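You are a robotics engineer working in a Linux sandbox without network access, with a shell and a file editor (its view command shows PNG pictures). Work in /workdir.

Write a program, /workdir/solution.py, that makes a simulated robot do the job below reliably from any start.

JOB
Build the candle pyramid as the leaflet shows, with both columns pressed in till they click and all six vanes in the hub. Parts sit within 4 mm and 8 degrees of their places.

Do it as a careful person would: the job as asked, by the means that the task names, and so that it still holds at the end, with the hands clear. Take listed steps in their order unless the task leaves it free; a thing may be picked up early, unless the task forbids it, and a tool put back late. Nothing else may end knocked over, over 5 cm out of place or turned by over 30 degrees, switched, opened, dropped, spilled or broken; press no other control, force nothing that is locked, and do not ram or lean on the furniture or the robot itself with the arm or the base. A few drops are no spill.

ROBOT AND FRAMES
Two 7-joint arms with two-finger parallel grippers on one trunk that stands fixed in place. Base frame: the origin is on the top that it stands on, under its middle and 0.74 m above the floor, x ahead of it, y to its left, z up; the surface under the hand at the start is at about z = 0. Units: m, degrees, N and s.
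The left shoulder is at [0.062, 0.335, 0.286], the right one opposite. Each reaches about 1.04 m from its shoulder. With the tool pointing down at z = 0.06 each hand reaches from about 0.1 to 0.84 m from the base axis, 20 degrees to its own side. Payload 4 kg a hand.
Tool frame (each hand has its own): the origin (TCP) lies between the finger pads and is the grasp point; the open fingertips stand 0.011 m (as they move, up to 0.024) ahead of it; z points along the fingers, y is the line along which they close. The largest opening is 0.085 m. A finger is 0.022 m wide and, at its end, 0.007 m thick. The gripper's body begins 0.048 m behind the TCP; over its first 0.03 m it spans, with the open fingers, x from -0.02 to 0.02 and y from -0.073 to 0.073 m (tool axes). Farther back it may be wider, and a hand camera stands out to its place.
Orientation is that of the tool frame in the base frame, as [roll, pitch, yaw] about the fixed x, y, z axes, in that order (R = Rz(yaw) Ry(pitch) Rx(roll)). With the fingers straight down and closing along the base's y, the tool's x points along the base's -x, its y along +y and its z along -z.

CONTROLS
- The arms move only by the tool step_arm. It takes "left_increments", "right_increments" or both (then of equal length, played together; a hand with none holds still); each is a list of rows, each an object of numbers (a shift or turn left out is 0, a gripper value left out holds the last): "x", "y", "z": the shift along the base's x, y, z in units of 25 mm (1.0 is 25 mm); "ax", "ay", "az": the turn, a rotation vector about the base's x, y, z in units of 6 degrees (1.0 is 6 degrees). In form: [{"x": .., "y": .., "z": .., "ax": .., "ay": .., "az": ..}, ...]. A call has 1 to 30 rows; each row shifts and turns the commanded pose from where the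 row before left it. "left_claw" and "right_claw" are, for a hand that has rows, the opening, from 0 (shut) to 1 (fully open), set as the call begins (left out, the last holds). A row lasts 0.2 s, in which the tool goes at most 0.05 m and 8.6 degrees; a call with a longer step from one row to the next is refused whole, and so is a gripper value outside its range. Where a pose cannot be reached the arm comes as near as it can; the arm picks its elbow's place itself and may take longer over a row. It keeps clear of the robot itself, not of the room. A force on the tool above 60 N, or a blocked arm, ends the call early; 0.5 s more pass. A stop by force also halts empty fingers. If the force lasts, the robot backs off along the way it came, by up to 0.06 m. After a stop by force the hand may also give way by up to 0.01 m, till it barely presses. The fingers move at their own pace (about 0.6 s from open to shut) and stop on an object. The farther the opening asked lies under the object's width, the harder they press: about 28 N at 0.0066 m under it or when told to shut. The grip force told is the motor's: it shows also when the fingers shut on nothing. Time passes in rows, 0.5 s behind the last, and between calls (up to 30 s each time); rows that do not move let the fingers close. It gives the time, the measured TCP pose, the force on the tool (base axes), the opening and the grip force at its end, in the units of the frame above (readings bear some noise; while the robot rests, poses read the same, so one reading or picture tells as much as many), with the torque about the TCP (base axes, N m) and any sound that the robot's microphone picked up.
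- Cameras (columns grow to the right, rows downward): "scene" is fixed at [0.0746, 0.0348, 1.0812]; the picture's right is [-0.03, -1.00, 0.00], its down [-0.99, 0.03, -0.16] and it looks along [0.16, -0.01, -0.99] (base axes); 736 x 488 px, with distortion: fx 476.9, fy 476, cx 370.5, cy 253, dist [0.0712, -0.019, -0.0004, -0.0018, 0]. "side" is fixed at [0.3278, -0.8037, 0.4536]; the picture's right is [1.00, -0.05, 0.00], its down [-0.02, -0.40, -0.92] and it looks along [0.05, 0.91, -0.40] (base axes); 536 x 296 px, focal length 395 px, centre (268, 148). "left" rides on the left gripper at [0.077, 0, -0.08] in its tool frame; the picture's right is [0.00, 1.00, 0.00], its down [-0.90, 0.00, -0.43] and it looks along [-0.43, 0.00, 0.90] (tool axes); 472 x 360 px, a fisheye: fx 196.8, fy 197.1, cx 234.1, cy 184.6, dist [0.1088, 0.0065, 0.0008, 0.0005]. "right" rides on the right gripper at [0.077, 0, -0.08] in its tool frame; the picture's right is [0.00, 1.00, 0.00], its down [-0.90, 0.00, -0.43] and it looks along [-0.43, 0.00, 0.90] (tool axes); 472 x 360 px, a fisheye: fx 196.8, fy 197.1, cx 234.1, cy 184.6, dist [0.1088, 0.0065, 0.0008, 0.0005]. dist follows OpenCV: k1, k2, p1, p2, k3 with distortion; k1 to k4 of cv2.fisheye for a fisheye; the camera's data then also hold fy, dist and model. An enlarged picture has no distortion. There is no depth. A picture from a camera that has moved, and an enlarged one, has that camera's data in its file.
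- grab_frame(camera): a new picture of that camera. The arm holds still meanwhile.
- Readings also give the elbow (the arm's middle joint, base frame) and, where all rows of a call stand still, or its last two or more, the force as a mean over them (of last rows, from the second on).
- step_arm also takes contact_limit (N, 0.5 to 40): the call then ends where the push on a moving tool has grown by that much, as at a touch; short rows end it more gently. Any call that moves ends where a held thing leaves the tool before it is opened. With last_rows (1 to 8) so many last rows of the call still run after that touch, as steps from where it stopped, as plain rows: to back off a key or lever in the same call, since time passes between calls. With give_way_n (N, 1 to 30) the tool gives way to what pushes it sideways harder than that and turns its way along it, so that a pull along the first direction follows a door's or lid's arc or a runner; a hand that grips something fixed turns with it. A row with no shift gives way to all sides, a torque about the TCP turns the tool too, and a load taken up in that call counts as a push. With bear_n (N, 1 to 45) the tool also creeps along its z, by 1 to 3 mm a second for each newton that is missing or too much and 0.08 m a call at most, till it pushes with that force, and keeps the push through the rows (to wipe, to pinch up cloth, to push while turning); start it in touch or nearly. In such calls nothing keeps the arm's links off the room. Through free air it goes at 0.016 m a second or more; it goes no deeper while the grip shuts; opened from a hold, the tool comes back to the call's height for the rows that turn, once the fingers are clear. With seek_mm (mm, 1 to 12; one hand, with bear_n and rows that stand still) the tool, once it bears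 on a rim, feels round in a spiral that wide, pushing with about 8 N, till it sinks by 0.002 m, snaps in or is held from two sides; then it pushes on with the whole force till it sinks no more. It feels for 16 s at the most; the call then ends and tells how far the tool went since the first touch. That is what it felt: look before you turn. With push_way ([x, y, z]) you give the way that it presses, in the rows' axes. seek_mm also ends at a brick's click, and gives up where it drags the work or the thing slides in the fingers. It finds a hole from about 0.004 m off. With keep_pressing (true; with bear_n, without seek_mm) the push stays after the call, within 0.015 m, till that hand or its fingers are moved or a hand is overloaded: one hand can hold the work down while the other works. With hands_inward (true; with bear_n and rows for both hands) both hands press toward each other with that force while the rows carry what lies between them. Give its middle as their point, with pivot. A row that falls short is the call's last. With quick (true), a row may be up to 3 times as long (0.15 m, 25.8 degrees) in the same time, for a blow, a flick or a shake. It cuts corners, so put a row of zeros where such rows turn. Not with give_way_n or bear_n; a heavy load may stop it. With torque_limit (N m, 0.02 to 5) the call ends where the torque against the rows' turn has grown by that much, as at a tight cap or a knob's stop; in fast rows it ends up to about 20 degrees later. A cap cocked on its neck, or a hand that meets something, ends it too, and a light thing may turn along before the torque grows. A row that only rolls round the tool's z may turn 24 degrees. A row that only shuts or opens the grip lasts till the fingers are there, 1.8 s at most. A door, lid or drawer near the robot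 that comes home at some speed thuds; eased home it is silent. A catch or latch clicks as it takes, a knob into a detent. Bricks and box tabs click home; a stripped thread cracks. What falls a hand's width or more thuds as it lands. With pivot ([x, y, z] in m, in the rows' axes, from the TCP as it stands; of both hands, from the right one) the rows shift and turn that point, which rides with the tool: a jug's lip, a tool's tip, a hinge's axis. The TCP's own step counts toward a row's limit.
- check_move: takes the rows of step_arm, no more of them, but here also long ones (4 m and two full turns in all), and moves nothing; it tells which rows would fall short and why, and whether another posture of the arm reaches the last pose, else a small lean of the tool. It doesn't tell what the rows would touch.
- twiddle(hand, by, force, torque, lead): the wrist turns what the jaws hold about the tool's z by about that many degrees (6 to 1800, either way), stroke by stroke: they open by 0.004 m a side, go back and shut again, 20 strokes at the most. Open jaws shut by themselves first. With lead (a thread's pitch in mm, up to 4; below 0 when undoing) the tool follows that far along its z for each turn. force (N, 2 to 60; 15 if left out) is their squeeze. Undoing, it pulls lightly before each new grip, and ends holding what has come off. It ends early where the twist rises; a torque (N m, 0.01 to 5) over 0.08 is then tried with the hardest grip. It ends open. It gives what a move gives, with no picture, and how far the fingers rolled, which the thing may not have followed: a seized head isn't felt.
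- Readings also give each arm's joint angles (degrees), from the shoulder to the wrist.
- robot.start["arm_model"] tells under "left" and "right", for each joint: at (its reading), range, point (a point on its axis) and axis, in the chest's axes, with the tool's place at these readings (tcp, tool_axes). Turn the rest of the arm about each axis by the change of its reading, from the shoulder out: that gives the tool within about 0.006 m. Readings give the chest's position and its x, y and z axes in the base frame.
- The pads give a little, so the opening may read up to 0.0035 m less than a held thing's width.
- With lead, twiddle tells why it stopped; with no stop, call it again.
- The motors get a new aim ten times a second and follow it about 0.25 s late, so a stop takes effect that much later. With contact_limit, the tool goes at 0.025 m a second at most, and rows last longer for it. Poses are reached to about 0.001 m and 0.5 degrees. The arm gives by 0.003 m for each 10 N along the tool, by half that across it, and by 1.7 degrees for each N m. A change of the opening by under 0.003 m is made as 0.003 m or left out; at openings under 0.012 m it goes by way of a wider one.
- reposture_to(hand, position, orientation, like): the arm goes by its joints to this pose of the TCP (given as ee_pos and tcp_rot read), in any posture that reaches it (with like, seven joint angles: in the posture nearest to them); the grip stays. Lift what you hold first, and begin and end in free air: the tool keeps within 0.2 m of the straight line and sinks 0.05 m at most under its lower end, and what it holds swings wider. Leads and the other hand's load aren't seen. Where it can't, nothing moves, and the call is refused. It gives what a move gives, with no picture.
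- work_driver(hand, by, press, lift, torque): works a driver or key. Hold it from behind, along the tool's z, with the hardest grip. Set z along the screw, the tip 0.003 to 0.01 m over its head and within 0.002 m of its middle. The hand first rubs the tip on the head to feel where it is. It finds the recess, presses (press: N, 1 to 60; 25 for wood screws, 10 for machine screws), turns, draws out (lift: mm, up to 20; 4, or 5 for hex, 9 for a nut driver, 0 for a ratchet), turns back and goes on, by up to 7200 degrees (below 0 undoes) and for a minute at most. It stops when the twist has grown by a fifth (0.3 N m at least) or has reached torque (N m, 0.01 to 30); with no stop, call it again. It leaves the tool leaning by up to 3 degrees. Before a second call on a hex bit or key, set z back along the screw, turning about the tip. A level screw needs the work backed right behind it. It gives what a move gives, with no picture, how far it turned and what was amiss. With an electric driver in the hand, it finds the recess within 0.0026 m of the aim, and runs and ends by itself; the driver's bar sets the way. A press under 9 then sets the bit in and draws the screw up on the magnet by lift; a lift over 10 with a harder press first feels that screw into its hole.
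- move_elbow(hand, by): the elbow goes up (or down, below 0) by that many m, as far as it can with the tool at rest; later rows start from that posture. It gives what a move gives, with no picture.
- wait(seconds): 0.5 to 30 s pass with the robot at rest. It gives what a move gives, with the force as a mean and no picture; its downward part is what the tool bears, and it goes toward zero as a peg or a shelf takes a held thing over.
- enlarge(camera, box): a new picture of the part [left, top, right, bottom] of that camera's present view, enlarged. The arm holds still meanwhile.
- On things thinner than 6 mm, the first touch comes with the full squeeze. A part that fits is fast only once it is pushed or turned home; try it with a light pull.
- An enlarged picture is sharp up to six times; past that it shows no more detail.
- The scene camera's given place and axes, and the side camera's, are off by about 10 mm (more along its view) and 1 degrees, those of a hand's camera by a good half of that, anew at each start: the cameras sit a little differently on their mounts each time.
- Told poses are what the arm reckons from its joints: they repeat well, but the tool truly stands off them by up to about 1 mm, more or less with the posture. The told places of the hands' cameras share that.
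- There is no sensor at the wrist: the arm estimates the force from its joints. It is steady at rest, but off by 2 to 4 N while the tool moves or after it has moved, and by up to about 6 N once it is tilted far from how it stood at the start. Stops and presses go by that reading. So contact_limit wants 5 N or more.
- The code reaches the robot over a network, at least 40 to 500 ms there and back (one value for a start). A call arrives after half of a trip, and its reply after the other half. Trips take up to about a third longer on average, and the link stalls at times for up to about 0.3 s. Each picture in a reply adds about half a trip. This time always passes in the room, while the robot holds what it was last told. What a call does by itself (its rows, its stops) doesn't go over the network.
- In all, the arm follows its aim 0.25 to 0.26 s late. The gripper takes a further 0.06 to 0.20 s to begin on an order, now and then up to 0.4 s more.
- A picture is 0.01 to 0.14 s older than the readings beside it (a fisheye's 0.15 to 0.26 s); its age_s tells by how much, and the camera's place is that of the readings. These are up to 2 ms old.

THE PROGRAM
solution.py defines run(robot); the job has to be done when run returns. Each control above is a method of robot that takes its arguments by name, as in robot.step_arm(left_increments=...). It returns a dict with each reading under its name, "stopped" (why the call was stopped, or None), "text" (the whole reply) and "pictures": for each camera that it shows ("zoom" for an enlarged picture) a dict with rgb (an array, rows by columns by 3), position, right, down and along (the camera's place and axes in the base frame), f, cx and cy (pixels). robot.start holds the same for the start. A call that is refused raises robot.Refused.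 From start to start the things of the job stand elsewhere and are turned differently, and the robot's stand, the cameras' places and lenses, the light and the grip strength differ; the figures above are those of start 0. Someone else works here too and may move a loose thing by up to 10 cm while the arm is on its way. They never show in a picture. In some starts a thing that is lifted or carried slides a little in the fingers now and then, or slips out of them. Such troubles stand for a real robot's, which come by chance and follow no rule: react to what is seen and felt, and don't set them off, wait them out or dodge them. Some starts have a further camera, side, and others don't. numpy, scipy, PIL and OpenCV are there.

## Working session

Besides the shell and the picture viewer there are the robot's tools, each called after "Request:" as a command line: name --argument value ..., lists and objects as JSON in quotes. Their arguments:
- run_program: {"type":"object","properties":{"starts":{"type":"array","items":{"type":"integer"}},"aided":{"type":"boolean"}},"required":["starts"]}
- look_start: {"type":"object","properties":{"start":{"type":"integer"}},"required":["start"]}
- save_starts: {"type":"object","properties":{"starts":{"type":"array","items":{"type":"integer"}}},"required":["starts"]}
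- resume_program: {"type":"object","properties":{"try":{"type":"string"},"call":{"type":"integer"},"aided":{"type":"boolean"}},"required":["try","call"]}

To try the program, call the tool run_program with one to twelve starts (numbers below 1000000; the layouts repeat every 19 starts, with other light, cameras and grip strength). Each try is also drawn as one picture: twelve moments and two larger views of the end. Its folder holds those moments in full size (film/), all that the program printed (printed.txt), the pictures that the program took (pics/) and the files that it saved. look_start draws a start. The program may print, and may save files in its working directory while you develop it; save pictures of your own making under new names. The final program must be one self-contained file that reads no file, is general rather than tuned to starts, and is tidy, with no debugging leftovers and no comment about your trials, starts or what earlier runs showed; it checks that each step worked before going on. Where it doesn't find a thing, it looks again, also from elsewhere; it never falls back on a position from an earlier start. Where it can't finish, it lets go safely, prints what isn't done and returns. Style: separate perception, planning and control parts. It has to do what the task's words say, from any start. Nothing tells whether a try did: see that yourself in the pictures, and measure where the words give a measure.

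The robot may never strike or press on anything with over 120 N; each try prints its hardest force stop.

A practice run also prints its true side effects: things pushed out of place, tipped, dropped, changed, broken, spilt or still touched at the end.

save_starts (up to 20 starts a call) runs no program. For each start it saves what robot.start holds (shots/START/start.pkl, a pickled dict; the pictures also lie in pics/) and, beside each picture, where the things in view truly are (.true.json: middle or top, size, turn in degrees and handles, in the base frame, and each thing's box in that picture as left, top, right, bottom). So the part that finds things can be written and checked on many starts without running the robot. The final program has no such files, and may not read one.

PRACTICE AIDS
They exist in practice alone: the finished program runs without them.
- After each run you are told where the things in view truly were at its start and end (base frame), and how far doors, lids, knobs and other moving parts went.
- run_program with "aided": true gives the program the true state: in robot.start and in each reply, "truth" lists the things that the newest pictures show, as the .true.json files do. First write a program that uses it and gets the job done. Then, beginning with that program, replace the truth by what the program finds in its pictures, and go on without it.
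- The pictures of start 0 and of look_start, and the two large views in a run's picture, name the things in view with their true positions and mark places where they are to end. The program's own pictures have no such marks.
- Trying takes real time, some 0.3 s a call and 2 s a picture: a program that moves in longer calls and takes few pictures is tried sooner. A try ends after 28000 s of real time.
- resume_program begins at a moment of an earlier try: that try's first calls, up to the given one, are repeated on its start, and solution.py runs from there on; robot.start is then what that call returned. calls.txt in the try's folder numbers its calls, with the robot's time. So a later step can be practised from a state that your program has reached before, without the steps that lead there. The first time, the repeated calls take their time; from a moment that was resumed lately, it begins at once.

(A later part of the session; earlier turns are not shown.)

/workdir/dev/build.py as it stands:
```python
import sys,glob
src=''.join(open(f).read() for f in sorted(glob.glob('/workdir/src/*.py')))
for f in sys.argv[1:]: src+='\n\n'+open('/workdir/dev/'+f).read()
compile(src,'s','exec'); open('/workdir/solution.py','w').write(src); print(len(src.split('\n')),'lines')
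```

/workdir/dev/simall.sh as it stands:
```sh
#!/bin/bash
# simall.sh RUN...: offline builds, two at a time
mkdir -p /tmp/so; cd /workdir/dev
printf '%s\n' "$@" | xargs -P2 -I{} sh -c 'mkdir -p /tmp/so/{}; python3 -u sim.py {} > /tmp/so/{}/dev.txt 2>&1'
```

```bash
cd /workdir; cat src/m_job.py src/l_fitter.py
```

```text
# ======================================================================================================================
# The job
# ======================================================================================================================

class Job:
    """Goes through the leaflet's steps, and sees to it that a setback is made good."""

    PATIENCE, MOST_ROUNDS = 10, 120
    TURNS = (0, 30, -30, 15, -15, 45, -45)

    def __init__(self, robot):
        self.rig = Rig(robot)
        self.room = Room(find_walls(robot.start["pictures"]["scene"]))
        self.mover = Mover(self.rig, self.room)
        self.scout = Scout(self.rig, self.room, self.mover)
        self.steps, self.turns = leaflet_steps(self.room), itertools.cycle(self.TURNS)
        self.seats = [seat for seats in self.steps for seat in seats]
        self.sought, self.doubtful, self.inspected_at = set(), False, None

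    def open_seats(self):
        """The empty seats of the first step that has any."""
        return next(filter(None, ([seat for seat in seats if seat.part is None] for seats in self.steps)), [])

    @contextlib.contextmanager
    def working(self, plan):
        """A fitter for a plan; after a setback its hand is freed, and the plan is liked less."""
        fitter, part = Fitter(self.scout, plan), plan.part
        tried = [part, (part, plan.hand), (part, plan.hand, plan.grasp)]
        try:
            yield fitter
        except Setback:
            self.mover.failures.update(tried)
            part.unreached += fitter.origin is None
            self.doubtful |= norm(fitter.tool[:2, 3] - self.seats[0].carrier.pose[:2, 3]) < 0.13
            self.sought.discard(part)
            fitter.back_out()
            raise

    def choose(self, seats, most_moves=5):
        """A plan for one of the parts that belong in some seats: to fit it, or else to put it down better.

        Lying parts need more room and go first, and before all the vanes that the wheel is going to overhang.
        """
        def distance(part):
            return norm(part.pose[:2, 3] - seats[0].carrier.pose[:2, 3])

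        parts = [part for part in self.room.all(*seats[0].kinds) if part.state == LOOSE]
        parts.sort(key=lambda part: (self.mover.failures[part] // 2, lean(part.pose) < 20, distance(part)))
        urgent = [part for part in parts if part.kind == "vane" and distance(part) < 0.24 and self.mover.failures[part] < 2]
        planner = functools.cache(self.mover.planner)
        plans = (planner(part).plan(part, seats, moves) for group in (urgent, parts) for moves in range(1, most_moves + 1)
                 for part in group if moves > 1 or part.unreached < 3)
        return next(filter(None, plans), None)

    def present(self, seats):
        """Turns the turntable till one of some seats on it stands well clear of both columns; gives that seat."""
        turntable, options = seats[0].carrier, []
        home, columns = turntable.pose, heading(turntable.carrier.pose[:3, 0])
        for side in (columns + 90, columns - 90):
            angle, seat = min(((wrap(side - heading(s.pose[:3, 3] - home[:3, 3])), s) for s in seats), key=lambda e: abs(e[0]))
            angle *= abs(angle) > 12
            self.room.move(turntable, home @ spin(angle))
            plan = self.choose([seat], 1)
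            self.room.move(turntable, home)
            options.append(((plan.cost if plan else 1000) + 25 * bool(angle) + 0.1 * abs(angle), angle, seat))
        _, angle, seat = min(options, key=lambda option: option[0])
        plan = angle and self.mover.planner(turntable).touch(turntable, SHAFT_GRASP, angle)
        if plan:
            with self.working(plan) as fitter:
                fitter.twist(angle)
        return seat

    def fit_one(self, seats):
        """Brings a part to one of some seats, or to where it can be taken better."""
        if "tree" in seats[0].kinds:
            seats = [self.present(seats)]
        plan = self.choose(seats)
        if plan is None:
            self.sought.clear()
            self.doubtful = True
            for part in self.room.kit:
                part.unreached = 0
            self.scout.survey(next(self.turns))
            raise Setback(f"no {' or '.join(seats[0].kinds)} could be taken")
        with self.working(plan) as fitter:
            fitter.pick()
            seat = fitter.bring([plan.seat] if isinstance(plan.seat, Spot) else seats)
            if seat is None:
                raise Setback(f"the {plan.part.kind} can't be brought to its place as it is held")
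            if isinstance(seat, Spot):
                fitter.set_down(seat)
                fitter.leave()
            else:
                fitter.insert(seat)
                fitter.let_go()
                proud = fitter.check(seat) > seat.leeway
                seat.pushes_due = 2 * (not fitter.clicked if plan.part.kind == "column" else proud)

    def push_home(self, seat):
        seat.pushes_due -= 1
        part = seat.part
        plan = part.kind in THUMBS and self.mover.planner(part).touch(part, THUMBS[part.kind])
        if plan:
            with self.working(plan) as fitter:
                fitter.push_home()
                if fitter.check(seat) < 2 * MM and (fitter.clicked or part.kind != "column"):
                    seat.pushes_due = 0

    def seek(self):
        """Looks for the things that are newly lost: where they were last, and then all over the top."""
        new, turned_by = [thing for thing in self.room.lost if thing not in self.sought], next(self.turns)
        self.sought.update(new)
        for thing in new:
            if thing.state == LOST and thing.pose is not None:
                self.scout.search(thing.middle, turned_by)
        if any(thing.state == LOST for thing in new):
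            self.scout.survey(turned_by)
        self.sought.intersection_update(self.room.lost)
        self.doubtful |= any(thing.state == LOST and thing.pose is not None for thing in new)

    def advance(self):
        """Does the next thing that is to be done; whether all is done.

        The pyramid is inspected after a setback near it, before the bar shuts it, and at the end.
        """
        seats, (base,) = self.open_seats(), self.room.all("base")
        milestone = "end" if not seats else "bar" if "bar" in seats[0].kinds else None
        proud = [seat for seat in self.seats if seat.part and seat.pushes_due]
        if base.state == LOST:
            self.sought.discard(base)
            self.seek()
            if base.state == LOST:
                raise Setback("the base wasn't found")
        elif self.doubtful or (milestone and not proud and self.inspected_at != milestone):
            self.scout.inspect(self.seats, next(self.turns) / 2)
            self.doubtful, self.inspected_at = False, milestone
        elif not self.sought.issuperset(self.room.lost):
            self.seek()
        elif proud:
            self.push_home(proud[0])
        elif seats:
            self.inspected_at = None if milestone != "bar" else milestone
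            self.fit_one(seats)
        else:
            return True
        return False

    def build(self):
        """Works till all is done, or till too many setbacks come in a row."""
        surveyed, setbacks, most_fitted = False, 0, 0
        for _ in range(self.MOST_ROUNDS):
            try:
                if not surveyed:
                    self.scout.first_survey(next(self.turns))
                    surveyed = True
                elif self.advance():
                    return
            except Setback as setback:
                print(f"Setback: {setback}.")
                setbacks += 1
            fitted = sum(seat.part is not None for seat in self.seats)
            if fitted > most_fitted:
                setbacks, most_fitted = 0, fitted
            if setbacks >= self.PATIENCE:
                return

    def finish(self):
        """Takes both hands away, and tells what isn't done."""
        for hand in HANDS:
            with contextlib.suppress(Setback):
                self.mover.park(hand)
        missing = collections.Counter(" or ".join(seat.kinds) for seat in self.seats if seat.part is None)
        print("Not fitted: " + ", ".join(f"{count} {kind}" for kind, count in missing.items()) if missing
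              else "The pyramid is built.")


def run(robot):
    job = Job(robot)
    job.build()
    job.finish()


# ======================================================================================================================
# Control 3: taking a part and fitting it
# ======================================================================================================================

class Fitter:
    """One hand's work with one part, as a plan has it. The grip is the part's pose in the tool's frame.

    A push is how far the arm aims past where the part stops it; it gives about 2.5 N for each millimetre.
    """

    GENTLE_PUSH, FIRM_PUSHES, HARD_PUSHES = 0.003, (0.004, 0.008), (0.008, 0.013, 0.018)
    TWISTING_PUSHES = (0.005, 0.005, 0.005, 0.006, 0.006, 0.007, 0.008, 0.01, 0.012, 0.014)
    SLIPS = [step for size in (1, -1, 2, -2)
             for step in (pose(0.004 * size * Z), pose(0.004 * size * X), pose(rot=turn(Y, 10 * size)))]

    def __init__(self, scout, plan):
        self.rig, self.room, self.mover, self.scout = scout.rig, scout.room, scout.mover, scout
        self.plan, self.hand, self.part = plan, plan.hand, plan.part
        self.grip = self.routed_grip = plan.grip
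        self.origin, self.watchers, self.places, self.clicks = None, [plan.hand], Places([]), self.rig.clicks

    @property
    def tool(self):
        return self.rig.tool(self.hand)

    @property
    def holds(self):
        return abs(self.rig.opening(self.hand) - self.plan.grasp.width) < 0.0042

    @property
    def clicked(self):
        return self.rig.clicks > self.clicks

    def _follow(self):
        """Keeps the part's pose with the hand, as long as it is in the fingers."""
        self.room.move(self.part, self.tool @ self.grip)
        if not self.holds:
            raise Setback(f"the {self.part.kind} isn't in the fingers")
        self.mover.loads[self.hand] = carry(self.grip, thinned(self.part.shape.skin, 0.003))

    def _approach(self, opening, twist=0.0):
        """Hovers over the part in a posture that can twist it, looks at it again and brings the fingers just short of it."""
        rig, hand, part, plan = self.rig, self.hand, self.part, self.plan
        path = pick_path(part, part.pose @ plan.tool)
        if not self.mover.go(hand, [path[0], *twist_path(part, plan.tool, twist)], opening):
            raise Setback(f"the {hand} hand found no way to the {part.kind}")
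        rig.set_fingers(hand, opening)
        for _ in range(3):
            if not self.scout.confirm(hand, part):
                if part.state == FITTED:
                    break
                self.room.lose(part)
                raise Setback(f"the {part.kind} isn't where it was")
            planned, path = path, pick_path(part, part.pose @ plan.tool)
            rig.settle(hand, path[0], within=2 * MM)
            if norm(planned[-1][:3, 3] - path[-1][:3, 3]) < 0.003:
                break
        if all(rig.glide(hand, [path[2]], 0.005, contact_limit=limit) for limit in (9, 12)):
            rig.glide(hand, [path[0]], 0.01)
            if part.state == LOOSE:
                self.room.lose(part)
            raise Setback(f"the fingers met something on their way to the {part.kind}")
        return path

    def _grasp(self, twist=0.0):
        path = self._approach(self.plan.opening, twist)
        self.rig.settle(self.hand, path[-1], 0.003, 0.8 * MM)
        self.rig.set_fingers(self.hand, 0)

    def twist(self, angle):
        """Turns a part that can spin in its seat."""
        rig, hand, part = self.rig, self.hand, self.part
        self._grasp(angle)
        if self.holds:
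            rig.glide(hand, [swung(rig.aims[hand], part.pose, angle)], 0.012)
            self.room.move(part, part.pose @ spin(angle))
        self._draw_off()

    def pick(self):
        self._grasp()
        if not self.holds:
            self.leave()
            raise Setback(f"the fingers missed the {self.part.kind}")
        self.part.state, self.part.unreached, self.origin = HELD, 0, self.tool @ self.grip
        self._follow()
        self.rig.glide(self.hand, [shifted(self.tool, 0.03 * Z)], 0.006)
        self._follow()

    def _measure(self, stage, reach):
        """Measures how the part lies in the fingers and where its seat is; gives the supports as Scout.measure does."""
        self._follow()
        pads = pose((fingertip(self.plan.grasp.width) - 0.006) * Z)
        slip = Unknown(pads, (2, 0.3, 2), (3 if self.part.kind in SPINS else 1, 5, 1.5))
        chain = [self.tool, slip, inverse(pads) @ self.grip]
        guesses = [self.plan.grip @ inverse(self.grip) @ pads, *(pads @ step for step in self.SLIPS)]
        supports = self.scout.measure(self.part, chain, stage, self.places, self.watchers, reach, guesses)
        if supports[0] > SEEN:
            self.grip = slip.value @ inverse(pads) @ self.grip
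        self._follow()
        if angle_between(self.grip[:3, 2], self.routed_grip[:3, 2]) > 18:
            raise Setback(f"the {self.part.kind} has turned in the fingers")
        return supports

    def _tool_at(self, stage, height):
        """The tool's pose when the part stands that high over its seat."""
        return stage.nearest(self.part.pose) @ pose(height * Z) @ inverse(self.grip)

    def _lookout(self, stage):
        return lookout(self.part.kind, self._tool_at(stage, stage.depth + 0.07))

    def _height(self, stage):
        """How high the held part stands over its seat."""
        self._follow()
        return carry(inverse(stage.pose), self.part.pose[:3, 3])[2]

    def bring(self, seats):
        """Takes the held part over the best of some seats, and gives that seat; None if it can't be taken there."""
        hand, planner, self.routed_grip = self.hand, self.mover.planner(), self.grip
        landings = planner.ranked(hand, planner.landings(seats, self.grip, self.plan.grasp.release))
        for _, (seat, goal) in itertools.islice(landings, 0, 9, 2):
            path = seat_path(seat, goal, self.grip)
            if self.mover.go(hand, [lookout(self.part.kind, path[0]), path[0], path[-1]]):
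                return seat
        return None

    def _watch(self, stage, used=()):
        hand = self.hand
        self.watchers = [hand, other_hand(hand)][:1 + self.scout.watch(hand, self.part, stage, used)]
        self.mover.claims[hand] = []

    def _line_up(self, stage, used):
        """Brings the part just over the mouth of its seat, by what both cameras see; whether they saw it well."""
        rig, hand = self.rig, self.hand
        rig.settle(hand, self._tool_at(stage, stage.depth + 0.012), within=2 * MM)
        self._follow()
        self.mover.claims[hand] = [self._tool_at(stage, 0), self._lookout(stage)]
        self._watch(stage, used)
        for look, reach in enumerate((0.006, 0.002, 0.002, 0.002)):
            if min(self._measure(stage, reach)) < SEEN:
                return False
            goal = self._tool_at(stage, stage.depth + 0.003)
            miss = goal[:3, 3] - rig.aims[hand][:3, 3]
            rig.settle(hand, goal, 0.004, 1.5 * MM)
            if look and norm(miss[:2]) < 0.9 * MM:
                break
        return True

    def _enter(self, stage):
        """Dips the part into the mouth of its seat; where that fails, looks from elsewhere, and later tries beside it."""
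        rig, hand, used, unseen = self.rig, self.hand, [], 0
        for aside in (*np.zeros((3, 3)), *ring(1.2 * MM, 5)[[0, 2, 4, 1, 3]]):
            if self._line_up(stage, used[:2]):
                over, under = (shifted(self._tool_at(stage, stage.depth + height), aside) for height in (0.002, -0.0035))
                rig.glide(hand, [over], 0.002)
                rig.press(hand, under)
                if self._height(stage) < stage.depth - 1.5 * MM:
                    return
                rig.glide(hand, [shifted(over, 0.01 * Z)], 0.004)
            elif (unseen := unseen + 1) == 3:
                raise Setback(f"the {self.part.kind} and its seat weren't seen well")
            used.append(rig.camera(other_hand(hand))[:3, 3])
            if not stage.firm:
                self._look_down(stage)
        raise Setback(f"the {self.part.kind} didn't go in")

    def _look_down(self, stage):
        """Measures part and seat afresh from well above."""
        self.rig.settle(self.hand, self._lookout(stage), within=2 * MM)
        self.places = Places(stage.guides)
        if not any(self._measure(stage, reach)[2] > SEEN for reach in (0.012, 0.003)):
            raise Setback("the pyramid isn't where it was")

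    def _sink(self, stage, push, twists=()):
        """Aims some way down from where the part stands, and twists it there; how high it is then over its seat."""
        goal = shifted(self.rig.aims[self.hand], -push * stage.pose[:3, 2])
        self.rig.press(self.hand, goal, *(swung(goal, stage.pose, angle) for angle in twists))
        return self._height(stage)

    def _wring(self, seat):
        """Works a knob down its tight pin by twisting it to and fro under a light push; a hard one would jam it askew."""
        space, opening = self.mover.space(self.hand), self.rig.opening(self.hand)
        home = shifted(self.tool, -self._height(seat) * Z)
        twists = [angle for angle in (15, -15) if space.hand_gap(swung(home, seat.pose, angle), opening) > MM] + [0]
        for push in self.TWISTING_PUSHES:
            if self._sink(seat, min(push, self._height(seat) + 0.6 * push), twists) < 0.7 * MM:
                self._measure(seat, 0.002)
                if self._height(seat) < MM:
                    return

    def insert(self, seat):
        """Puts the part in, a little at a time so that it can't be forced, and presses it home."""
        self._follow()
        self._look_down(seat.stages[0])
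        for stage in seat.stages:
            self._enter(stage)
            if self.part.kind == "knob":
                return self._wring(seat)
            while (height := self._height(stage)) > 0.002:
                if self._sink(stage, min(height, 0.004)) > height - 0.8 * MM:
                    break
        self._sink(seat, self.GENTLE_PUSH + min(self._height(seat), 0.002))
        for push in self.HARD_PUSHES if self.plan.grasp is PIN_GRASP and self._height(seat) < 0.005 else ():
            if not self.clicked:
                self._sink(seat, push)

    def push_home(self):
        """Presses with shut fingers on a part that is in its seat but not home, harder each time."""
        rig, hand, part, seat = self.rig, self.hand, self.part, self.part.seat
        path = self._approach(0.0)
        rig.settle(hand, backed(path[-1], 0.002), 0.003)
        home = (seat.nearest(part.pose) @ self.plan.tool)[2, 3]
        for push in self.HARD_PUSHES if part.kind in ("column", "knob", "hub") else self.FIRM_PUSHES:
            rig.press(hand, shifted(rig.aims[hand], -(min(self.tool[2, 3] - home, 0.003) + push) * Z))
            if self.clicked or (part.kind != "column" and self.tool[2, 3] < home + 0.3 * MM):
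                break
        rig.glide(hand, [path[0]], 0.008)
        if self.clicked:
            self.room.move(part, seat.nearest(part.pose))
        self._watch(seat)

    def set_down(self, spot):
        """Lowers the part onto the mat."""
        self._follow()
        self._measure(spot, 0.008)
        self.rig.settle(self.hand, self._tool_at(spot, 0) @ pose(self.tool[2, :3] * 0.012), within=2 * MM)
        self.rig.glide(self.hand, [shifted(self._tool_at(spot, 0), -MM * Z)], 0.002, contact_limit=8)

    def _draw_off(self, backward=0.0):
        """Opens the fingers and draws them back by some distance, and then up till they are clear of the part."""
        rig, hand = self.rig, self.hand
        rig.set_fingers(hand, max(self.plan.grasp.release, rig.opening(hand) + 0.004))
        back = backed(self.tool, backward)
        tips = carry(back, gripper_shape(rig.opening(hand)).corners)[:, 2].min()
        rig.glide(hand, [back, shifted(back, max(0.01, self.part.corners[:, 2].max() + 0.02 - tips) * Z)], 0.008)

    def let_go(self):
        self.mover.loads[self.hand], self.part.state = None, LOOSE if self.holds else LOST
        self._draw_off()

    def leave(self):
        """Lets go of the part outside a seat, where it may roll or topple, so that it has to be sought again."""
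        part = self.part
        self.room.move(part, self.tool @ self.grip)
        self.room.lose(part)
        self.mover.loads[self.hand] = None
        self._draw_off(0.02 * (part.corners[:, 2].min() < 3 * MM))

    def check(self, seat):
        """Looks whether the part sits in its seat, books it there if it does, and gives its height over the seat."""
        part, place = self.part, Unknown(self.part.pose, 1.5, (3, 3, 4))
        guesses = [shifted(seat.nearest(part.pose), height * Z) for height in (0, 0.004)]
        support, *_ = self.scout.measure(part, [place], seat, Places(seat.guides), self.watchers, 0.004, guesses)
        height = seat.height_of(place.value)
        if support < SEEN or height is None:
            self.room.lose(part)
            raise Setback(f"the {part.kind} wasn't seen in its seat")
        self.room.move(part, place.value)
        seat.book(part)
        return height

    def _put_away(self):
        """Sets the part down on a clearing, in the best rest that it can be given, or else where it was, or else here."""
        kind, planner = self.part.kind, self.mover.planner()
        ranks = [[spot for rest in rank for spot in planner.spots(kind, rest, planner.sites)] for rank in RANKED_RESTS[kind]]
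        for spots in [*ranks, [Spot(kind, self.origin)]] * 2:
            self._follow()
            with contextlib.suppress(Setback):
                if spot := self.bring(spots):
                    self.set_down(spot)
                    return
        self._follow()
        self.rig.glide(self.hand, [shifted(self.tool, -self.part.corners[:, 2].min() * Z)], 0.004, contact_limit=6)

    def back_out(self):
        """Frees the hand after a setback."""
        self.mover.claims[self.hand] = []
        if self.part.state == HELD:
            self.plan.grasp = replace(self.plan.grasp, width=max(self.rig.opening(self.hand), 0.006))
            with contextlib.suppress(Setback):
                self._put_away()
            self.leave()
```

```bash
cd /workdir; rm -f dev/resume.txt; python3 dev/build.py devbase.py trace.py; cat dev/sim.py; cat dev/fake.py | head -80; ls runs | tr '\n' ' '; ls /tmp/so
```

```text
3027 lines
"""offline kinematic stand-in: python3 sim.py RUN CALL  (perception is taken as perfect)"""
import os,sys; os.environ['OPENBLAS_NUM_THREADS']='1'
import pickle,glob,time,traceback
src=''.join(open(f).read() for f in sorted(glob.glob('/workdir/src/*.py')))
open('/tmp/simsrc.py','w').write(src); exec(compile(src,'/tmp/simsrc.py','exec'))
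np.set_printoptions(precision=3,suppress=True,linewidth=220)
LOG=[None]*4; CALLS=[0]; TAG=['']
def dd(a,b): return (difference(a,b)*[1e3,1e3,1e3,57.3,57.3,57.3]).round(2)
WIDTH={}
class Fake:
    class Refused(Exception): pass
    def __init__(s,S):
        s.start=dict(S['readings']); s.start['pictures']={'scene':None}
        s.r={k:v for k,v in s.start.items() if k not in('pictures','arm_model')}; s.r['text']=''; s.r['stopped']=None
        s.arm={h:Arm(s.start['arm_model'][h],np.array(s.start['chest position'])) for h in HANDS}
    def set(s,h,q,T):
        s.r[h+'_joint angles']=q; s.r[h+'_ee_pos']=T[:3,3]; s.r[h+'_tcp_rot']=Rotation.from_matrix(T[:3,:3]).as_euler('xyz',degrees=True)
    def step_arm(s,**a):
        CALLS[0]+=1; s.r['text']=''
        for h in HANDS:
            if h+'_increments' in a:
                T=pose(s.r[h+'_ee_pos'],Rotation.from_euler('xyz',s.r[h+'_tcp_rot'],degrees=True).as_matrix()); Ts=[]
                for r in a[h+'_increments']:
                    N=pose(T[:3,3]+.025*np.array([r.get(k,0) for k in 'xyz']),Rotation.from_rotvec([6*r.get(k,0) for k in('ax','ay','az')],degrees=True).as_matrix()@T[:3,:3]); Ts+=line(T,N); T=N; s.r['t']+=.2
                q=s.arm[h].follow(np.array(s.r[h+'_joint angles']),Ts)
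                if q is None: print('  !! cannot follow',h,np.round(s.r[h+'_joint angles'])); s.r['t']+=.7; return dict(s.r,stopped='blocked')
                s.set(h,q[-1],T)
                if h+'_claw' in a: s.r[h+'_opening']=a[h+'_claw']*.085 or WIDTH[h]
        s.r['t']+=.7; return dict(s.r)
    def reposture_to(s,hand,position,orientation,like):
        CALLS[0]+=1; s.r['t']+=1+np.abs(np.array(like)-s.r[hand+'_joint angles']).max()/20; s.set(hand,np.array(like),s.arm[hand].tool(np.array(like))); return dict(s.r)
Scout.confirm=lambda s,h,p:True
Scout.measure=lambda s,*a:(1.,1.,1.)
for n in('first_survey','survey','search','inspect'): setattr(Scout,n,lambda s,*a:None)
_sd=Fitter.leave
def lg(s):
    _sd(s); p=s.part; p.state=LOOSE
    if True:
        up=p.pose[2,:3]; best=None
        for rest in sum(RANKED_RESTS[p.kind],[]):
            for way in [rest,*SETTLING.get((p.kind,rest),())]:
                R=resting(p.kind,*way); a=angle_between(R[2,:3],up) if p.kind in SPINS else abs(lean(R)-lean(p.pose))
                if best is None or a<best[0]: best=a,rest,R
        if best[0]<5:
            R=best[2]; k=0 if p.kind in SPINS else 2
            site=pose(p.middle*[1,1,0],turn(Z,heading(p.pose[:3,k])-heading(R[:3,k])))
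            p.pose=site@resting(p.kind,*best[1]); print(' settled to',best[1])
Fitter.leave=lg
def sink(s,stage,push,tw=()):
    h=s._height(stage); g=shifted(s.rig.aims[s.hand],-min(push,h)*stage.pose[:3,2]); s.rig.press(s.hand,g,*(swung(g,stage.pose,a) for a in tw)); s.rig.clicks+=push-h>.004; return s._height(stage)
Fitter._sink=sink
_fi=Fitter.__init__
def fi(s,scout,plan): _fi(s,scout,plan); WIDTH[plan.hand]=plan.grasp.width
Fitter.__init__=fi
t=open('/workdir/dev/trace.py').read()
t=t[:t.index('def b_fit')]
t='\n'.join(l for l in t.split('\n') if not l.startswith(("wrapm(Scout,'confirm'","wrapm(Scout,'measure'","wrapm(Scout,'inspect'","wrapm(Rig,'press'","wrapm(Fitter,'_enter'","wrapm(Fitter,'insert'","wrapm(Fitter,'pick'","for n in('first_s")))
exec(t)
def make(run,call=None):
    fs=sorted(glob.glob(f'/workdir/runs/{run}*/st/*.pkl'),key=lambda f:int(os.path.basename(f)[:-4]))
    S=pickle.load(open(fs[0] if call is None else [f for f in fs if f.endswith(f'/{call}.pkl')][0],'rb'))
    globals()['find_walls']=lambda d:S['walls']
    job=Job(Fake(S)); restore(job,S); job.rig.aims={h:job.rig.tool(h) for h in HANDS}; return job
if __name__=='__main__':
    d='/workdir/runs/sim_'+sys.argv[1].replace('sim_','')+'/st'; os.makedirs(d,exist_ok=True)
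    wrapm(Job,'advance',None,lambda s:pickle.dump(state(s),open(d+'/%d.pkl'%CALLS[0],'wb')))
    Job.PATIENCE=3; job=make(*sys.argv[1:]); job.build(); job.finish(); print('END t %.0f cpu %.0f'%(job.rig.readings['t'],time.process_time()))
"""offline kinematic stand-in for the robot, to test the planner"""
import pickle,sys,numpy as np
g={}; exec(compile(open('/workdir/solution.py').read(),'solution.py','exec'),g); globals().update({k:v for k,v in g.items() if k!='__builtins__'})
class Fake:
    class Refused(Exception): pass
    def __init__(s,k):
        s.start=pickle.load(open(f'/workdir/shots/{k}/start.pkl','rb')); s.r={k:v for k,v in s.start.items() if k not in('pictures','arm_model')}; s.r['text']=''; s.r['stopped']=None
        s.arm={h:Arm(s.start['arm_model'][h],np.array(s.start['chest position'])) for h in HANDS}
    def set(s,h,q,T):
        s.r[h+'_joint angles']=q; s.r[h+'_ee_pos']=T[:3,3]; s.r[h+'_tcp_rot']=Rotation.from_matrix(T[:3,:3]).as_euler('xyz',degrees=True)
    def step_arm(s,**a):
        for h in HANDS:
            if h+'_increments' in a:
                T=pose(s.r[h+'_ee_pos'],Rotation.from_euler('xyz',s.r[h+'_tcp_rot'],degrees=True).as_matrix()); Ts=[]
                for r in a[h+'_increments']:
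                    N=pose(T[:3,3]+.025*np.array([r.get(k,0) for k in 'xyz']),Rotation.from_rotvec([6*r.get(k,0) for k in('ax','ay','az')],degrees=True).as_matrix()@T[:3,:3]); Ts+=line(T,N); T=N; s.r['t']+=.2
                s.set(h,s.arm[h].follow(np.array(s.r[h+'_joint angles']),Ts)[-1],T)
                if h+'_claw' in a: s.r[h+'_opening']=a[h+'_claw']*.085
        s.r['t']+=.7; return dict(s.r)
    def reposture_to(s,hand,position,orientation,like):
        s.r['t']+=1+np.abs(np.array(like)-s.r[hand+'_joint angles']).max()/20; s.set(hand,np.array(like),s.arm[hand].tool(np.array(like))); return dict(s.r)
    def enlarge(s,camera,box): return dict(s.r,pictures={'zoom':dict(rgb=np.zeros((8,8,3),np.uint8),f=500,cx=4,cy=4)})
if __name__=='__main__':
    import os; os.chdir('/tmp')
    for k in sys.argv[1:]: print('--',k); run(Fake(int(k)))
002_start1 003_start0 004_start0 005_start0 006_start0 007_start0 008_start0 008_start1 008_start2 008_start3 009_start10 009_start11 009_start16 009_start18 009_start2 009_start5 009_start6 009_start8 010_start2 011_start10 011_start11 011_start16 011_start18 011_start5 011_start6 011_start8 012_start0 013_start0 014_start0 015_start0 016_start0 017_start19 017_start20 017_start21 017_start22 017_start23 017_start24 017_start25 017_start26 018_start27 018_start28 018_start29 018_start30 018_start31 018_start32 018_start33 018_start34 018_start35 018_start36 018_start37 019_start46 019_start47 019_start48 019_start49 019_start51 019_start52 020_start46 021_start48 022_start48 sim_014_start0 sim_016_start0 sim_017_start19 sim_017_start20 sim_017_start21 sim_017_start22 sim_017_start23 sim_017_start24 sim_017_start25 sim_017_start26 sim_018_start27 sim_018_start28 sim_018_start29 sim_018_start30 sim_018_start31 sim_018_start32 sim_018_start33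 sim_018_start35 sim_018_start36 sim_018_start37 017_start19
017_start20
017_start21
017_start22
017_start23
017_start24
017_start25
017_start26
018_start27
018_start28
018_start29
018_start30
018_start31
018_start32
018_start33
018_start35
018_start36
018_start37
```

```bash
cd /workdir; cat dev/devbase.py dev/trace.py dev/sm.py
```

```text
import pickle, time, json, traceback
np.set_printoptions(precision=3,suppress=True,linewidth=220)
LOG=[]; CALLS=[0]; MOVES=open('moves.pkl','wb'); WATCH=[]; SAID=[]
_call=Rig.call
def call(self,name,**a):
    CALLS[0]+=1
    q0={h:self.joints(h) for h in HANDS}; T0={h:self.aims[h] for h in HANDS}
    r=_call(self,name,**a)
    if name!='enlarge': pickle.dump((CALLS[0],name,a,q0,T0,{h:self.joints(h) for h in HANDS},r['stopped']),MOVES); MOVES.flush()
    for t in r.get('truth',{}).get('things',[]) if isinstance(r.get('truth'),dict) else r.get('truth',[]):
        if WATCH and any(w in t['name'] for w in WATCH):
            msg=' '.join(map(str,('     truth',t['name'],mm(t.get('centre',t.get('middle'))),t.get('tilt'),t.get('yaw'))))
            if msg not in SAID[-6:]: print(msg); SAID.append(msg)
    ex=[l for l in r['text'].split('\n') if l and not l.startswith(('hardest press','truth','left_','right_','t:','chest','left joints','right joints','stops so far','head pan'))]
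    if name!='enlarge' and (ex or r['stopped']): print('  >> call',CALLS[0],name,'t=%.0f'%self.readings['t'],r['stopped'],ex)
    if name=='enlarge':
        p=dict(r['pictures']['zoom']); p['rgb']=cv2.imencode('.png',p['rgb'])[1]
        p.update(hand=a['camera'],box=a['box'],T={h:self.tool(h) for h in HANDS},q={h:self.joints(h) for h in HANDS},opening={h:self.opening(h) for h in HANDS},t=self.readings['t'],call=CALLS[0],lens=self.lenses[a['camera']],offsets=dict(self.offsets),tag=TAG[0])
        LOG.append(p)
    return r
Rig.call=call
TAG=['']
def dd(a,b): return (difference(a,b)*[1e3,1e3,1e3,57.3,57.3,57.3]).round(2)
_out=[None]
def print(*a,**k):
    if _out[0] is None: _out[0]=open('dev.txt','w')
    _out[0].write(' '.join(str(x) for x in a)+'\n'); _out[0].flush()
import copy, os
def mm(v): return (np.asarray(v)*1e3).round(1)
def wrapm(cls,name,after=None,before=None):
    f=getattr(cls,name)
    def g(self,*a,**k):
        c=before(self,*a,**k) if before else None
        r=f(self,*a,**k)
        if after: after(self,r,c,*a,**k)
        return r
    setattr(cls,name,g)
VERB=[2]
def T(rig): return 't%.0f c%d'%(rig.readings['t'],CALLS[0])
CPU=[0]
def a_plan(s,r,c,scout,p):
    print('\nPLAN',T(s.rig),p.part.kind,mm(p.part.middle),'lean %.0f'%lean(p.part.pose),p.hand,type(p.seat).__name__,'cost %.0f/%.0f'%(p.grasp.cost,p.cost),'tilt %.0f side %.0f'%(180-lean(p.part.pose@p.tool),heading((p.part.pose@p.tool)[:3,0])),'cpu %.0f'%time.process_time())
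wrapm(Fitter,'__init__',a_plan)
wrapm(Scout,'confirm',lambda s,r,c,h,p:print(' confirm %.2f'%p.score,mm(p.middle-c[0]),'%.1f'%np.degrees(norm(difference(c[1],p.pose)[3:])),'pic',len(LOG)-1),lambda s,h,p:(TAG.__setitem__(0,'confirm'),p.middle,p.pose)[1:])
def a_meas(s,r,c,part,chain,stage,places,hands,reach,*a):
    P=through(chain)
    print(' meas',''.join(h[0] for h in hands),'sup %.2f %.2f %.2f'%r,'part',dd(c[0],P).round(1),'guide',dd(c[1],stage.pose).round(1),'off',mm(P[:3,3]-stage.pose[:3,3]),'%.1f'%np.degrees(norm(difference(stage.nearest(P),P)[3:])),'pic',len(LOG)-len(hands))
    G=Places.under(stage.guides)
    for p in LOG[-len(hands):]: p['shown']=[(part.kind,P)]+[(g.kind,g.pose) for g in G]; p['others']=[(t.kind,t.pose) for t in s.room.things if t is not part and t not in G]; p['before']=c[0]
wrapm(Scout,'measure',a_meas,lambda s,part,chain,stage,*a:(TAG.__setitem__(0,'meas'),through(chain),stage.pose)[1:])
def a_insp(s,r,c,seats,*a):
    print('INSPECT',T(s.rig),'pics',c,'..',len(LOG)-1,'cpu %.0f'%time.process_time())
    for p in LOG[c:]: p['shown']=[(t.kind,t.pose) for t in s.room.things if t.lineage[0].kind=='base']; p['others']=[(t.kind,t.pose) for t in s.room.things if t.lineage[0].kind!='base']
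    for q in seats:
        if q.part: print('   ',q.part.kind,dd(q.nearest(q.part.pose),q.part.pose).round(1),'%.2f'%q.part.score,q.pushes_due or '')
wrapm(Scout,'inspect',a_insp,lambda s,*a:(TAG.__setitem__(0,'inspect'),len(LOG))[1])
wrapm(Room,'lose',None,lambda s,t:print(' LOSE',t.kind,t.state,mm(t.middle)))
def a_watch(s,r,c,hand,part,stage,*a):
    d=s.rig.camera(other_hand(hand))[:3,3]-stage.mouths().mean(0); print(' watch',r,T(s.rig),'side %.0f (own %.0f) elev %.0f dist %.2f cpu %.1f'%(heading(d),heading(s.rig.tool(hand)[:3,0]),90-angle_between(d,Z),norm(d),time.process_time()-c))
wrapm(Scout,'watch',a_watch,lambda s,*a:time.process_time())
wrapm(Fitter,'pick',lambda s,r,c:print(' picked',T(s.rig),'opening',mm(s.rig.opening(s.hand))))
def a_press(s,r,c,hand,goal,*a): print('  press',T(s),'asked',mm(goal[2,3]-c[2,3]),'got',mm(s.tool(hand)[:3,3]-c[:3,3]),'Fmax',FMAX[0],'F',s.force(hand),'tw' if a else '')
wrapm(Rig,'press',a_press,lambda s,hand,*a:s.tool(hand))
wrapm(Fitter,'_enter',lambda s,r,c,st:print(' entered',T(s.rig),'off',mm(s.part.pose[:3,3]-st.pose[:3,3])))
wrapm(Fitter,'insert',lambda s,r,c,st:print(' inserted',T(s.rig),'clicked',s.clicked,'off',mm(s.part.pose[:3,3]-st.pose[:3,3]),'F',s.rig.force(s.hand)))
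wrapm(Mover,'park',lambda s,r,c,h,*a:print(' park',h,r,T(s.rig)))
def a_play(s,r,c,hand,stops,step,**k):
    if step==.0012: FMAX[0]=s.force(hand)
FMAX=[0]; wrapm(Rig,'_play',a_play)
def a_glide(s,r,c,hand,stops,step=.04,*a,**k):
    if VERB[0]>2 and stops and step<.02: print('    glide',mm(stops[-1][:3,3]-c[:3,3]),'miss',mm(s.tool(hand)[:3,3]-stops[-1][:3,3]),'%.2f'%np.degrees(norm(difference(stops[-1],s.tool(hand))[3:])),'F',s.force(hand))
wrapm(Rig,'glide',a_glide,lambda s,hand,*a,**k:s.tool(hand))
def a_survey(s,r,c,*a):
    print('SURVEY',T(s.rig),'lost',[t.kind for t in s.room.kit if t.state==LOST],' '.join('%s%.0f'%(t.kind[:2],100*t.score) for t in s.room.things),'cpu %.0f'%time.process_time())
for n in('first_survey','survey','search'): wrapm(Scout,n,a_survey,lambda s,*a:TAG.__setitem__(0,'survey'))
def a_study(s,r,c,k,*a):
    print(' STUDY',T(s.rig),mm(k.middle),'lean %.0f heading %.0f'%(lean(k.pose),heading(k.pose[:3,2])),'pics',c,'..',len(LOG)-1)
    for p in LOG[c:]: p['shown']=[('knob',k.pose)]; p['others']=[(t.kind,t.pose) for t in s.room.things if t is not k]
wrapm(Scout,'_study_knob',a_study,lambda s,k,*a:len(LOG))
def state(job):
    """the world model, for resuming"""
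    pack=lambda t:None if t is None else job.room.kit.index(t)
    return dict(kit=[(t.pose,t.score,t.state,None) for t in job.room.kit],walls=job.room.walls,clutter=job.room.clutter,lenses=job.rig.lenses,offsets=job.rig.offsets,mats=job.scout.mats,seats=[[pack(s.part) for s in g] for g in job.steps],readings={k:v for k,v in job.rig.readings.items() if k!='pictures'},call=CALLS[0])
def restore(job,S):
    kit=job.room.kit
    for t,(p,sc,st,c) in zip(kit,S['kit']): t.pose,t.score,t.state=p,sc,st
    job.room.walls,job.room.clutter,job.rig.lenses,job.rig.offsets,job.scout.mats=S['walls'],S['clutter'],S['lenses'],S['offsets'],S['mats']
    for g,ps in zip(job.steps,S['seats']):
        for s,p in zip(g,ps):
            if p is not None: s.book(kit[p])
    CALLS[0]=S['call']; job.rig.aims={h:job.rig.tool(h) for h in HANDS}
def b_fit(s,*a):
    os.makedirs('st',exist_ok=True); S=state(s); S['clutter']=S['clutter'].astype(np.float32); pickle.dump(S,open('st/%d.pkl'%CALLS[0],'wb')); flush()
def flush():
    os.makedirs('lg',exist_ok=True)
    for i,p in enumerate(LOG):
        if p is not None: pickle.dump(p,open('lg/%d.pkl'%i,'wb')); LOG[i]=None
wrapm(Job,'advance',None,b_fit)
RESUME=None
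if os.path.exists('/workdir/dev/resume.txt'): RESUME=open('/workdir/dev/resume.txt').read().split()
_run=run
def run(robot):
    t0=time.time()
    try:
        if RESUME:
            S=pickle.load(open(f'/workdir/runs/{RESUME[0]}/st/{RESUME[1]}.pkl','rb')); robot.start={**S['readings'],**robot.start}
            globals()['find_walls']=lambda d:S['walls']; robot.start['pictures']={'scene':None}
            Scout.first_survey=lambda s,*a:None
            _init=Job.__init__
            def init(s,r): _init(s,r); restore(s,S)
            Job.__init__=init
        _run(robot)
    except Exception: print(traceback.format_exc())
    flush(); print('END real %.0f cpu %.0f calls %d'%(time.time()-t0,time.process_time(),CALLS[0]))
"""sm.py RUNPREFIX: condensed traces"""
import sys,glob,re
for d in sorted(glob.glob(sys.argv[1]+'*' if '/' in sys.argv[1] else f'/workdir/runs/{sys.argv[1]}*'),key=lambda d:int(d.split('start')[1])):
    try: L=open(d+'/dev.txt').read().split('\n')
    except FileNotFoundError: continue
    out=[]; dips=0; cur=None
    for l in L:
        if l.startswith('PLAN'):
            w=l.split(); kind=w[3]; typ=re.search(r'(left|right) (\w+)',l); t={'Seat':'','BarSeat':'','Spot':'>','NoneType':'!'}[typ[2]]
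            out.append(f'{t}{kind[:3]}{typ[1][0].upper()}'); cur=w[2]; dips=0
        elif l.startswith(' watch'): dips+=1
        elif l.startswith(' inserted') and dips>1+out[-1].startswith('bar'): out[-1]+=f'*{dips}'
        elif l.startswith('Setback'): out.append(f'\n   [{cur} {l[9:100]}]')
        elif l.startswith('SURVEY'): m=re.search(r'c(\d+) lost \[(.*?)\]',l); out.append(f"S{m[1]}({m[2].replace(chr(39),'').replace(' ','')})")
        elif l.startswith('INSPECT'): out.append('I'+l.split()[2][1:])
        elif l.startswith('  >> call') and 'snap' not in l and not re.search(r"None \['head pan[^']*'\]$",l): out.append('{'+re.sub(r'\s+',' ',l[10:])[:110]+'}')
        elif l.startswith(' LOSE') and 'fitted' in l: out.append('UNBOOK-'+l.split()[1])
        elif l.startswith(('The pyr','Not fitted','END')) or 'Error' in l: out.append('\n   '+l[:150])
    s=' '.join(out); s=re.sub(r'(\n   \[\w+ (no \w.*?taken\.)\] S\d+\([a-z,]*\) ){3,}',r'\n   [many: \2] ',s)
    print(d.split('/')[-1]+':',s)
```

```bash
cd /workdir; time timeout 570 dev/simall.sh 017_start19 017_start20 017_start21 017_start22 017_start23 017_start24 017_start25 017_start26 018_start27 018_start28 018_start29 018_start30 018_start31 018_start32 018_start33 018_start35 018_start36 018_start37; python3 dev/sm.py /tmp/so/
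```

```text
017_start19: colR colR turR treR !turR toaL !turL treR canR canR canR canR barR knoL knoL hubL vanL vanR vanL vanL vanL >vanL vanL 
   The pyramid is built. 
   END t 1170 cpu 77
017_start20: colR colR turR treR !turL toaR !turL treR canR canR canR canR barL knoL knoR hubL vanR vanL vanR vanL vanL >vanL >vanL vanL 
   The pyramid is built. 
   END t 1236 cpu 109
017_start21: colR colR turR treL !turR toaR !turR treR canR canR canR canR barL knoR >knoL knoL hubR vanR vanL vanL vanR vanL vanL 
   The pyramid is built. 
   END t 1144 cpu 74
017_start22: colR colR turR toaL !turR treR !turR treR canR canR canR canR barL knoL knoR hubR vanL vanL vanL vanL vanL >vanR vanR 
   The pyramid is built. 
   END t 1169 cpu 82
017_start23: colR colR turR toaL !turL treR !turR treL canR canR canR canR barL knoR knoL hubL vanR vanR vanL vanR vanL vanL 
   The pyramid is built. 
   END t 1119 cpu 49
017_start24: colL colL turL treL !turL toaL !turL treL canL canL canR canR barL knoL knoL hubL vanR 
   [c394 the vane can't be brought to its place as it is held.] vanR vanL >vanR vanL vanL vanL vanL 
   The pyramid is built. 
   END t 1269 cpu 159
017_start25: colR colR turR !turR toaR !turR treL !turR >treR treR canR canR canR canR barR knoL knoR hubL vanL vanR vanL vanR vanL vanL 
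   The pyramid is built. 
   END t 1169 cpu 60
017_start26: colR colL turL toaL !turL treL !turL treL canR canR canR canR barL knoL knoL hubL vanL vanL vanL vanL vanL >vanR vanL 
   The pyramid is built. 
   END t 1113 cpu 66
018_start27: colR colR turR toaR !turL treL !turL treR canR canR canR canR barL knoL 
   [c316 no knob could be taken.] 
   [c316 no knob could be taken.] 
   [c316 no knob could be taken.] 
   Not fitted: 1 knob, 1 hub, 6 vane 
   END t 725 cpu 174
018_start28: colR colR turR treL !turL treR !turR toaR canR canR canR canR barR knoL knoR hubL vanL vanL >vanR vanL vanR vanL vanL 
   The pyramid is built. 
   END t 1151 cpu 88
018_start29: colR colR turR treR !turR treL !turL toaR canR canR canR canR barL knoL knoR hubR vanR vanL vanL vanL >vanR vanR >vanL vanL 
   The pyramid is built. 
   END t 1123 cpu 95
018_start30: colR colR turR treL !turL treR !turL toaL canR canR canR canR barL knoL knoR hubL vanL >vanL vanR
018_start31: colL colL turL toaL !turL treL !turL treL canR canR canL canR barL
018_start32: colR colR turR toaR !turR treR !turR >treR treL 
   [c176 the left hand found no way to the tree.] treL 
   [c178 the left hand found no way to the tree.] treL canR canR canR canR barL knoL knoR hubR vanL vanL vanL vanL vanL >vanL vanL 
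   The pyramid is built. 
   END t 1122 cpu 115
018_start33: colR colR turR treR !turR toaR !turR treR canR canR canR canR barR knoR knoR hubL vanR >vanR vanR vanL vanL vanR >vanR >vanL vanR 
   The pyramid is built. 
   END t 1173 cpu 184
018_start35: colR colR turR treR !turR toaR !turR treL canR canR canR canR barR knoL knoL hubL vanL vanR vanR vanR vanL >vanR vanR 
   The pyramid is built. 
   END t 1100 cpu 138
018_start36: colL colL turL treR !turL toaR !turL treR canL canL canL canL >barL barL knoL knoL hubL vanR vanL vanL vanL vanL >vanL vanL 
   The pyramid is built. 
   END t 1234 cpu 137
018_start37: colR colR turR treR !turR toaR !turR >treR treR canR canR canR canR barL knoL knoR hubR vanL vanR vanR vanR vanL vanL 
   The pyramid is built. 
   END t 1082 cpu 127
real	9m30.007s
user	0m0.006s
sys	0m0.000s
```

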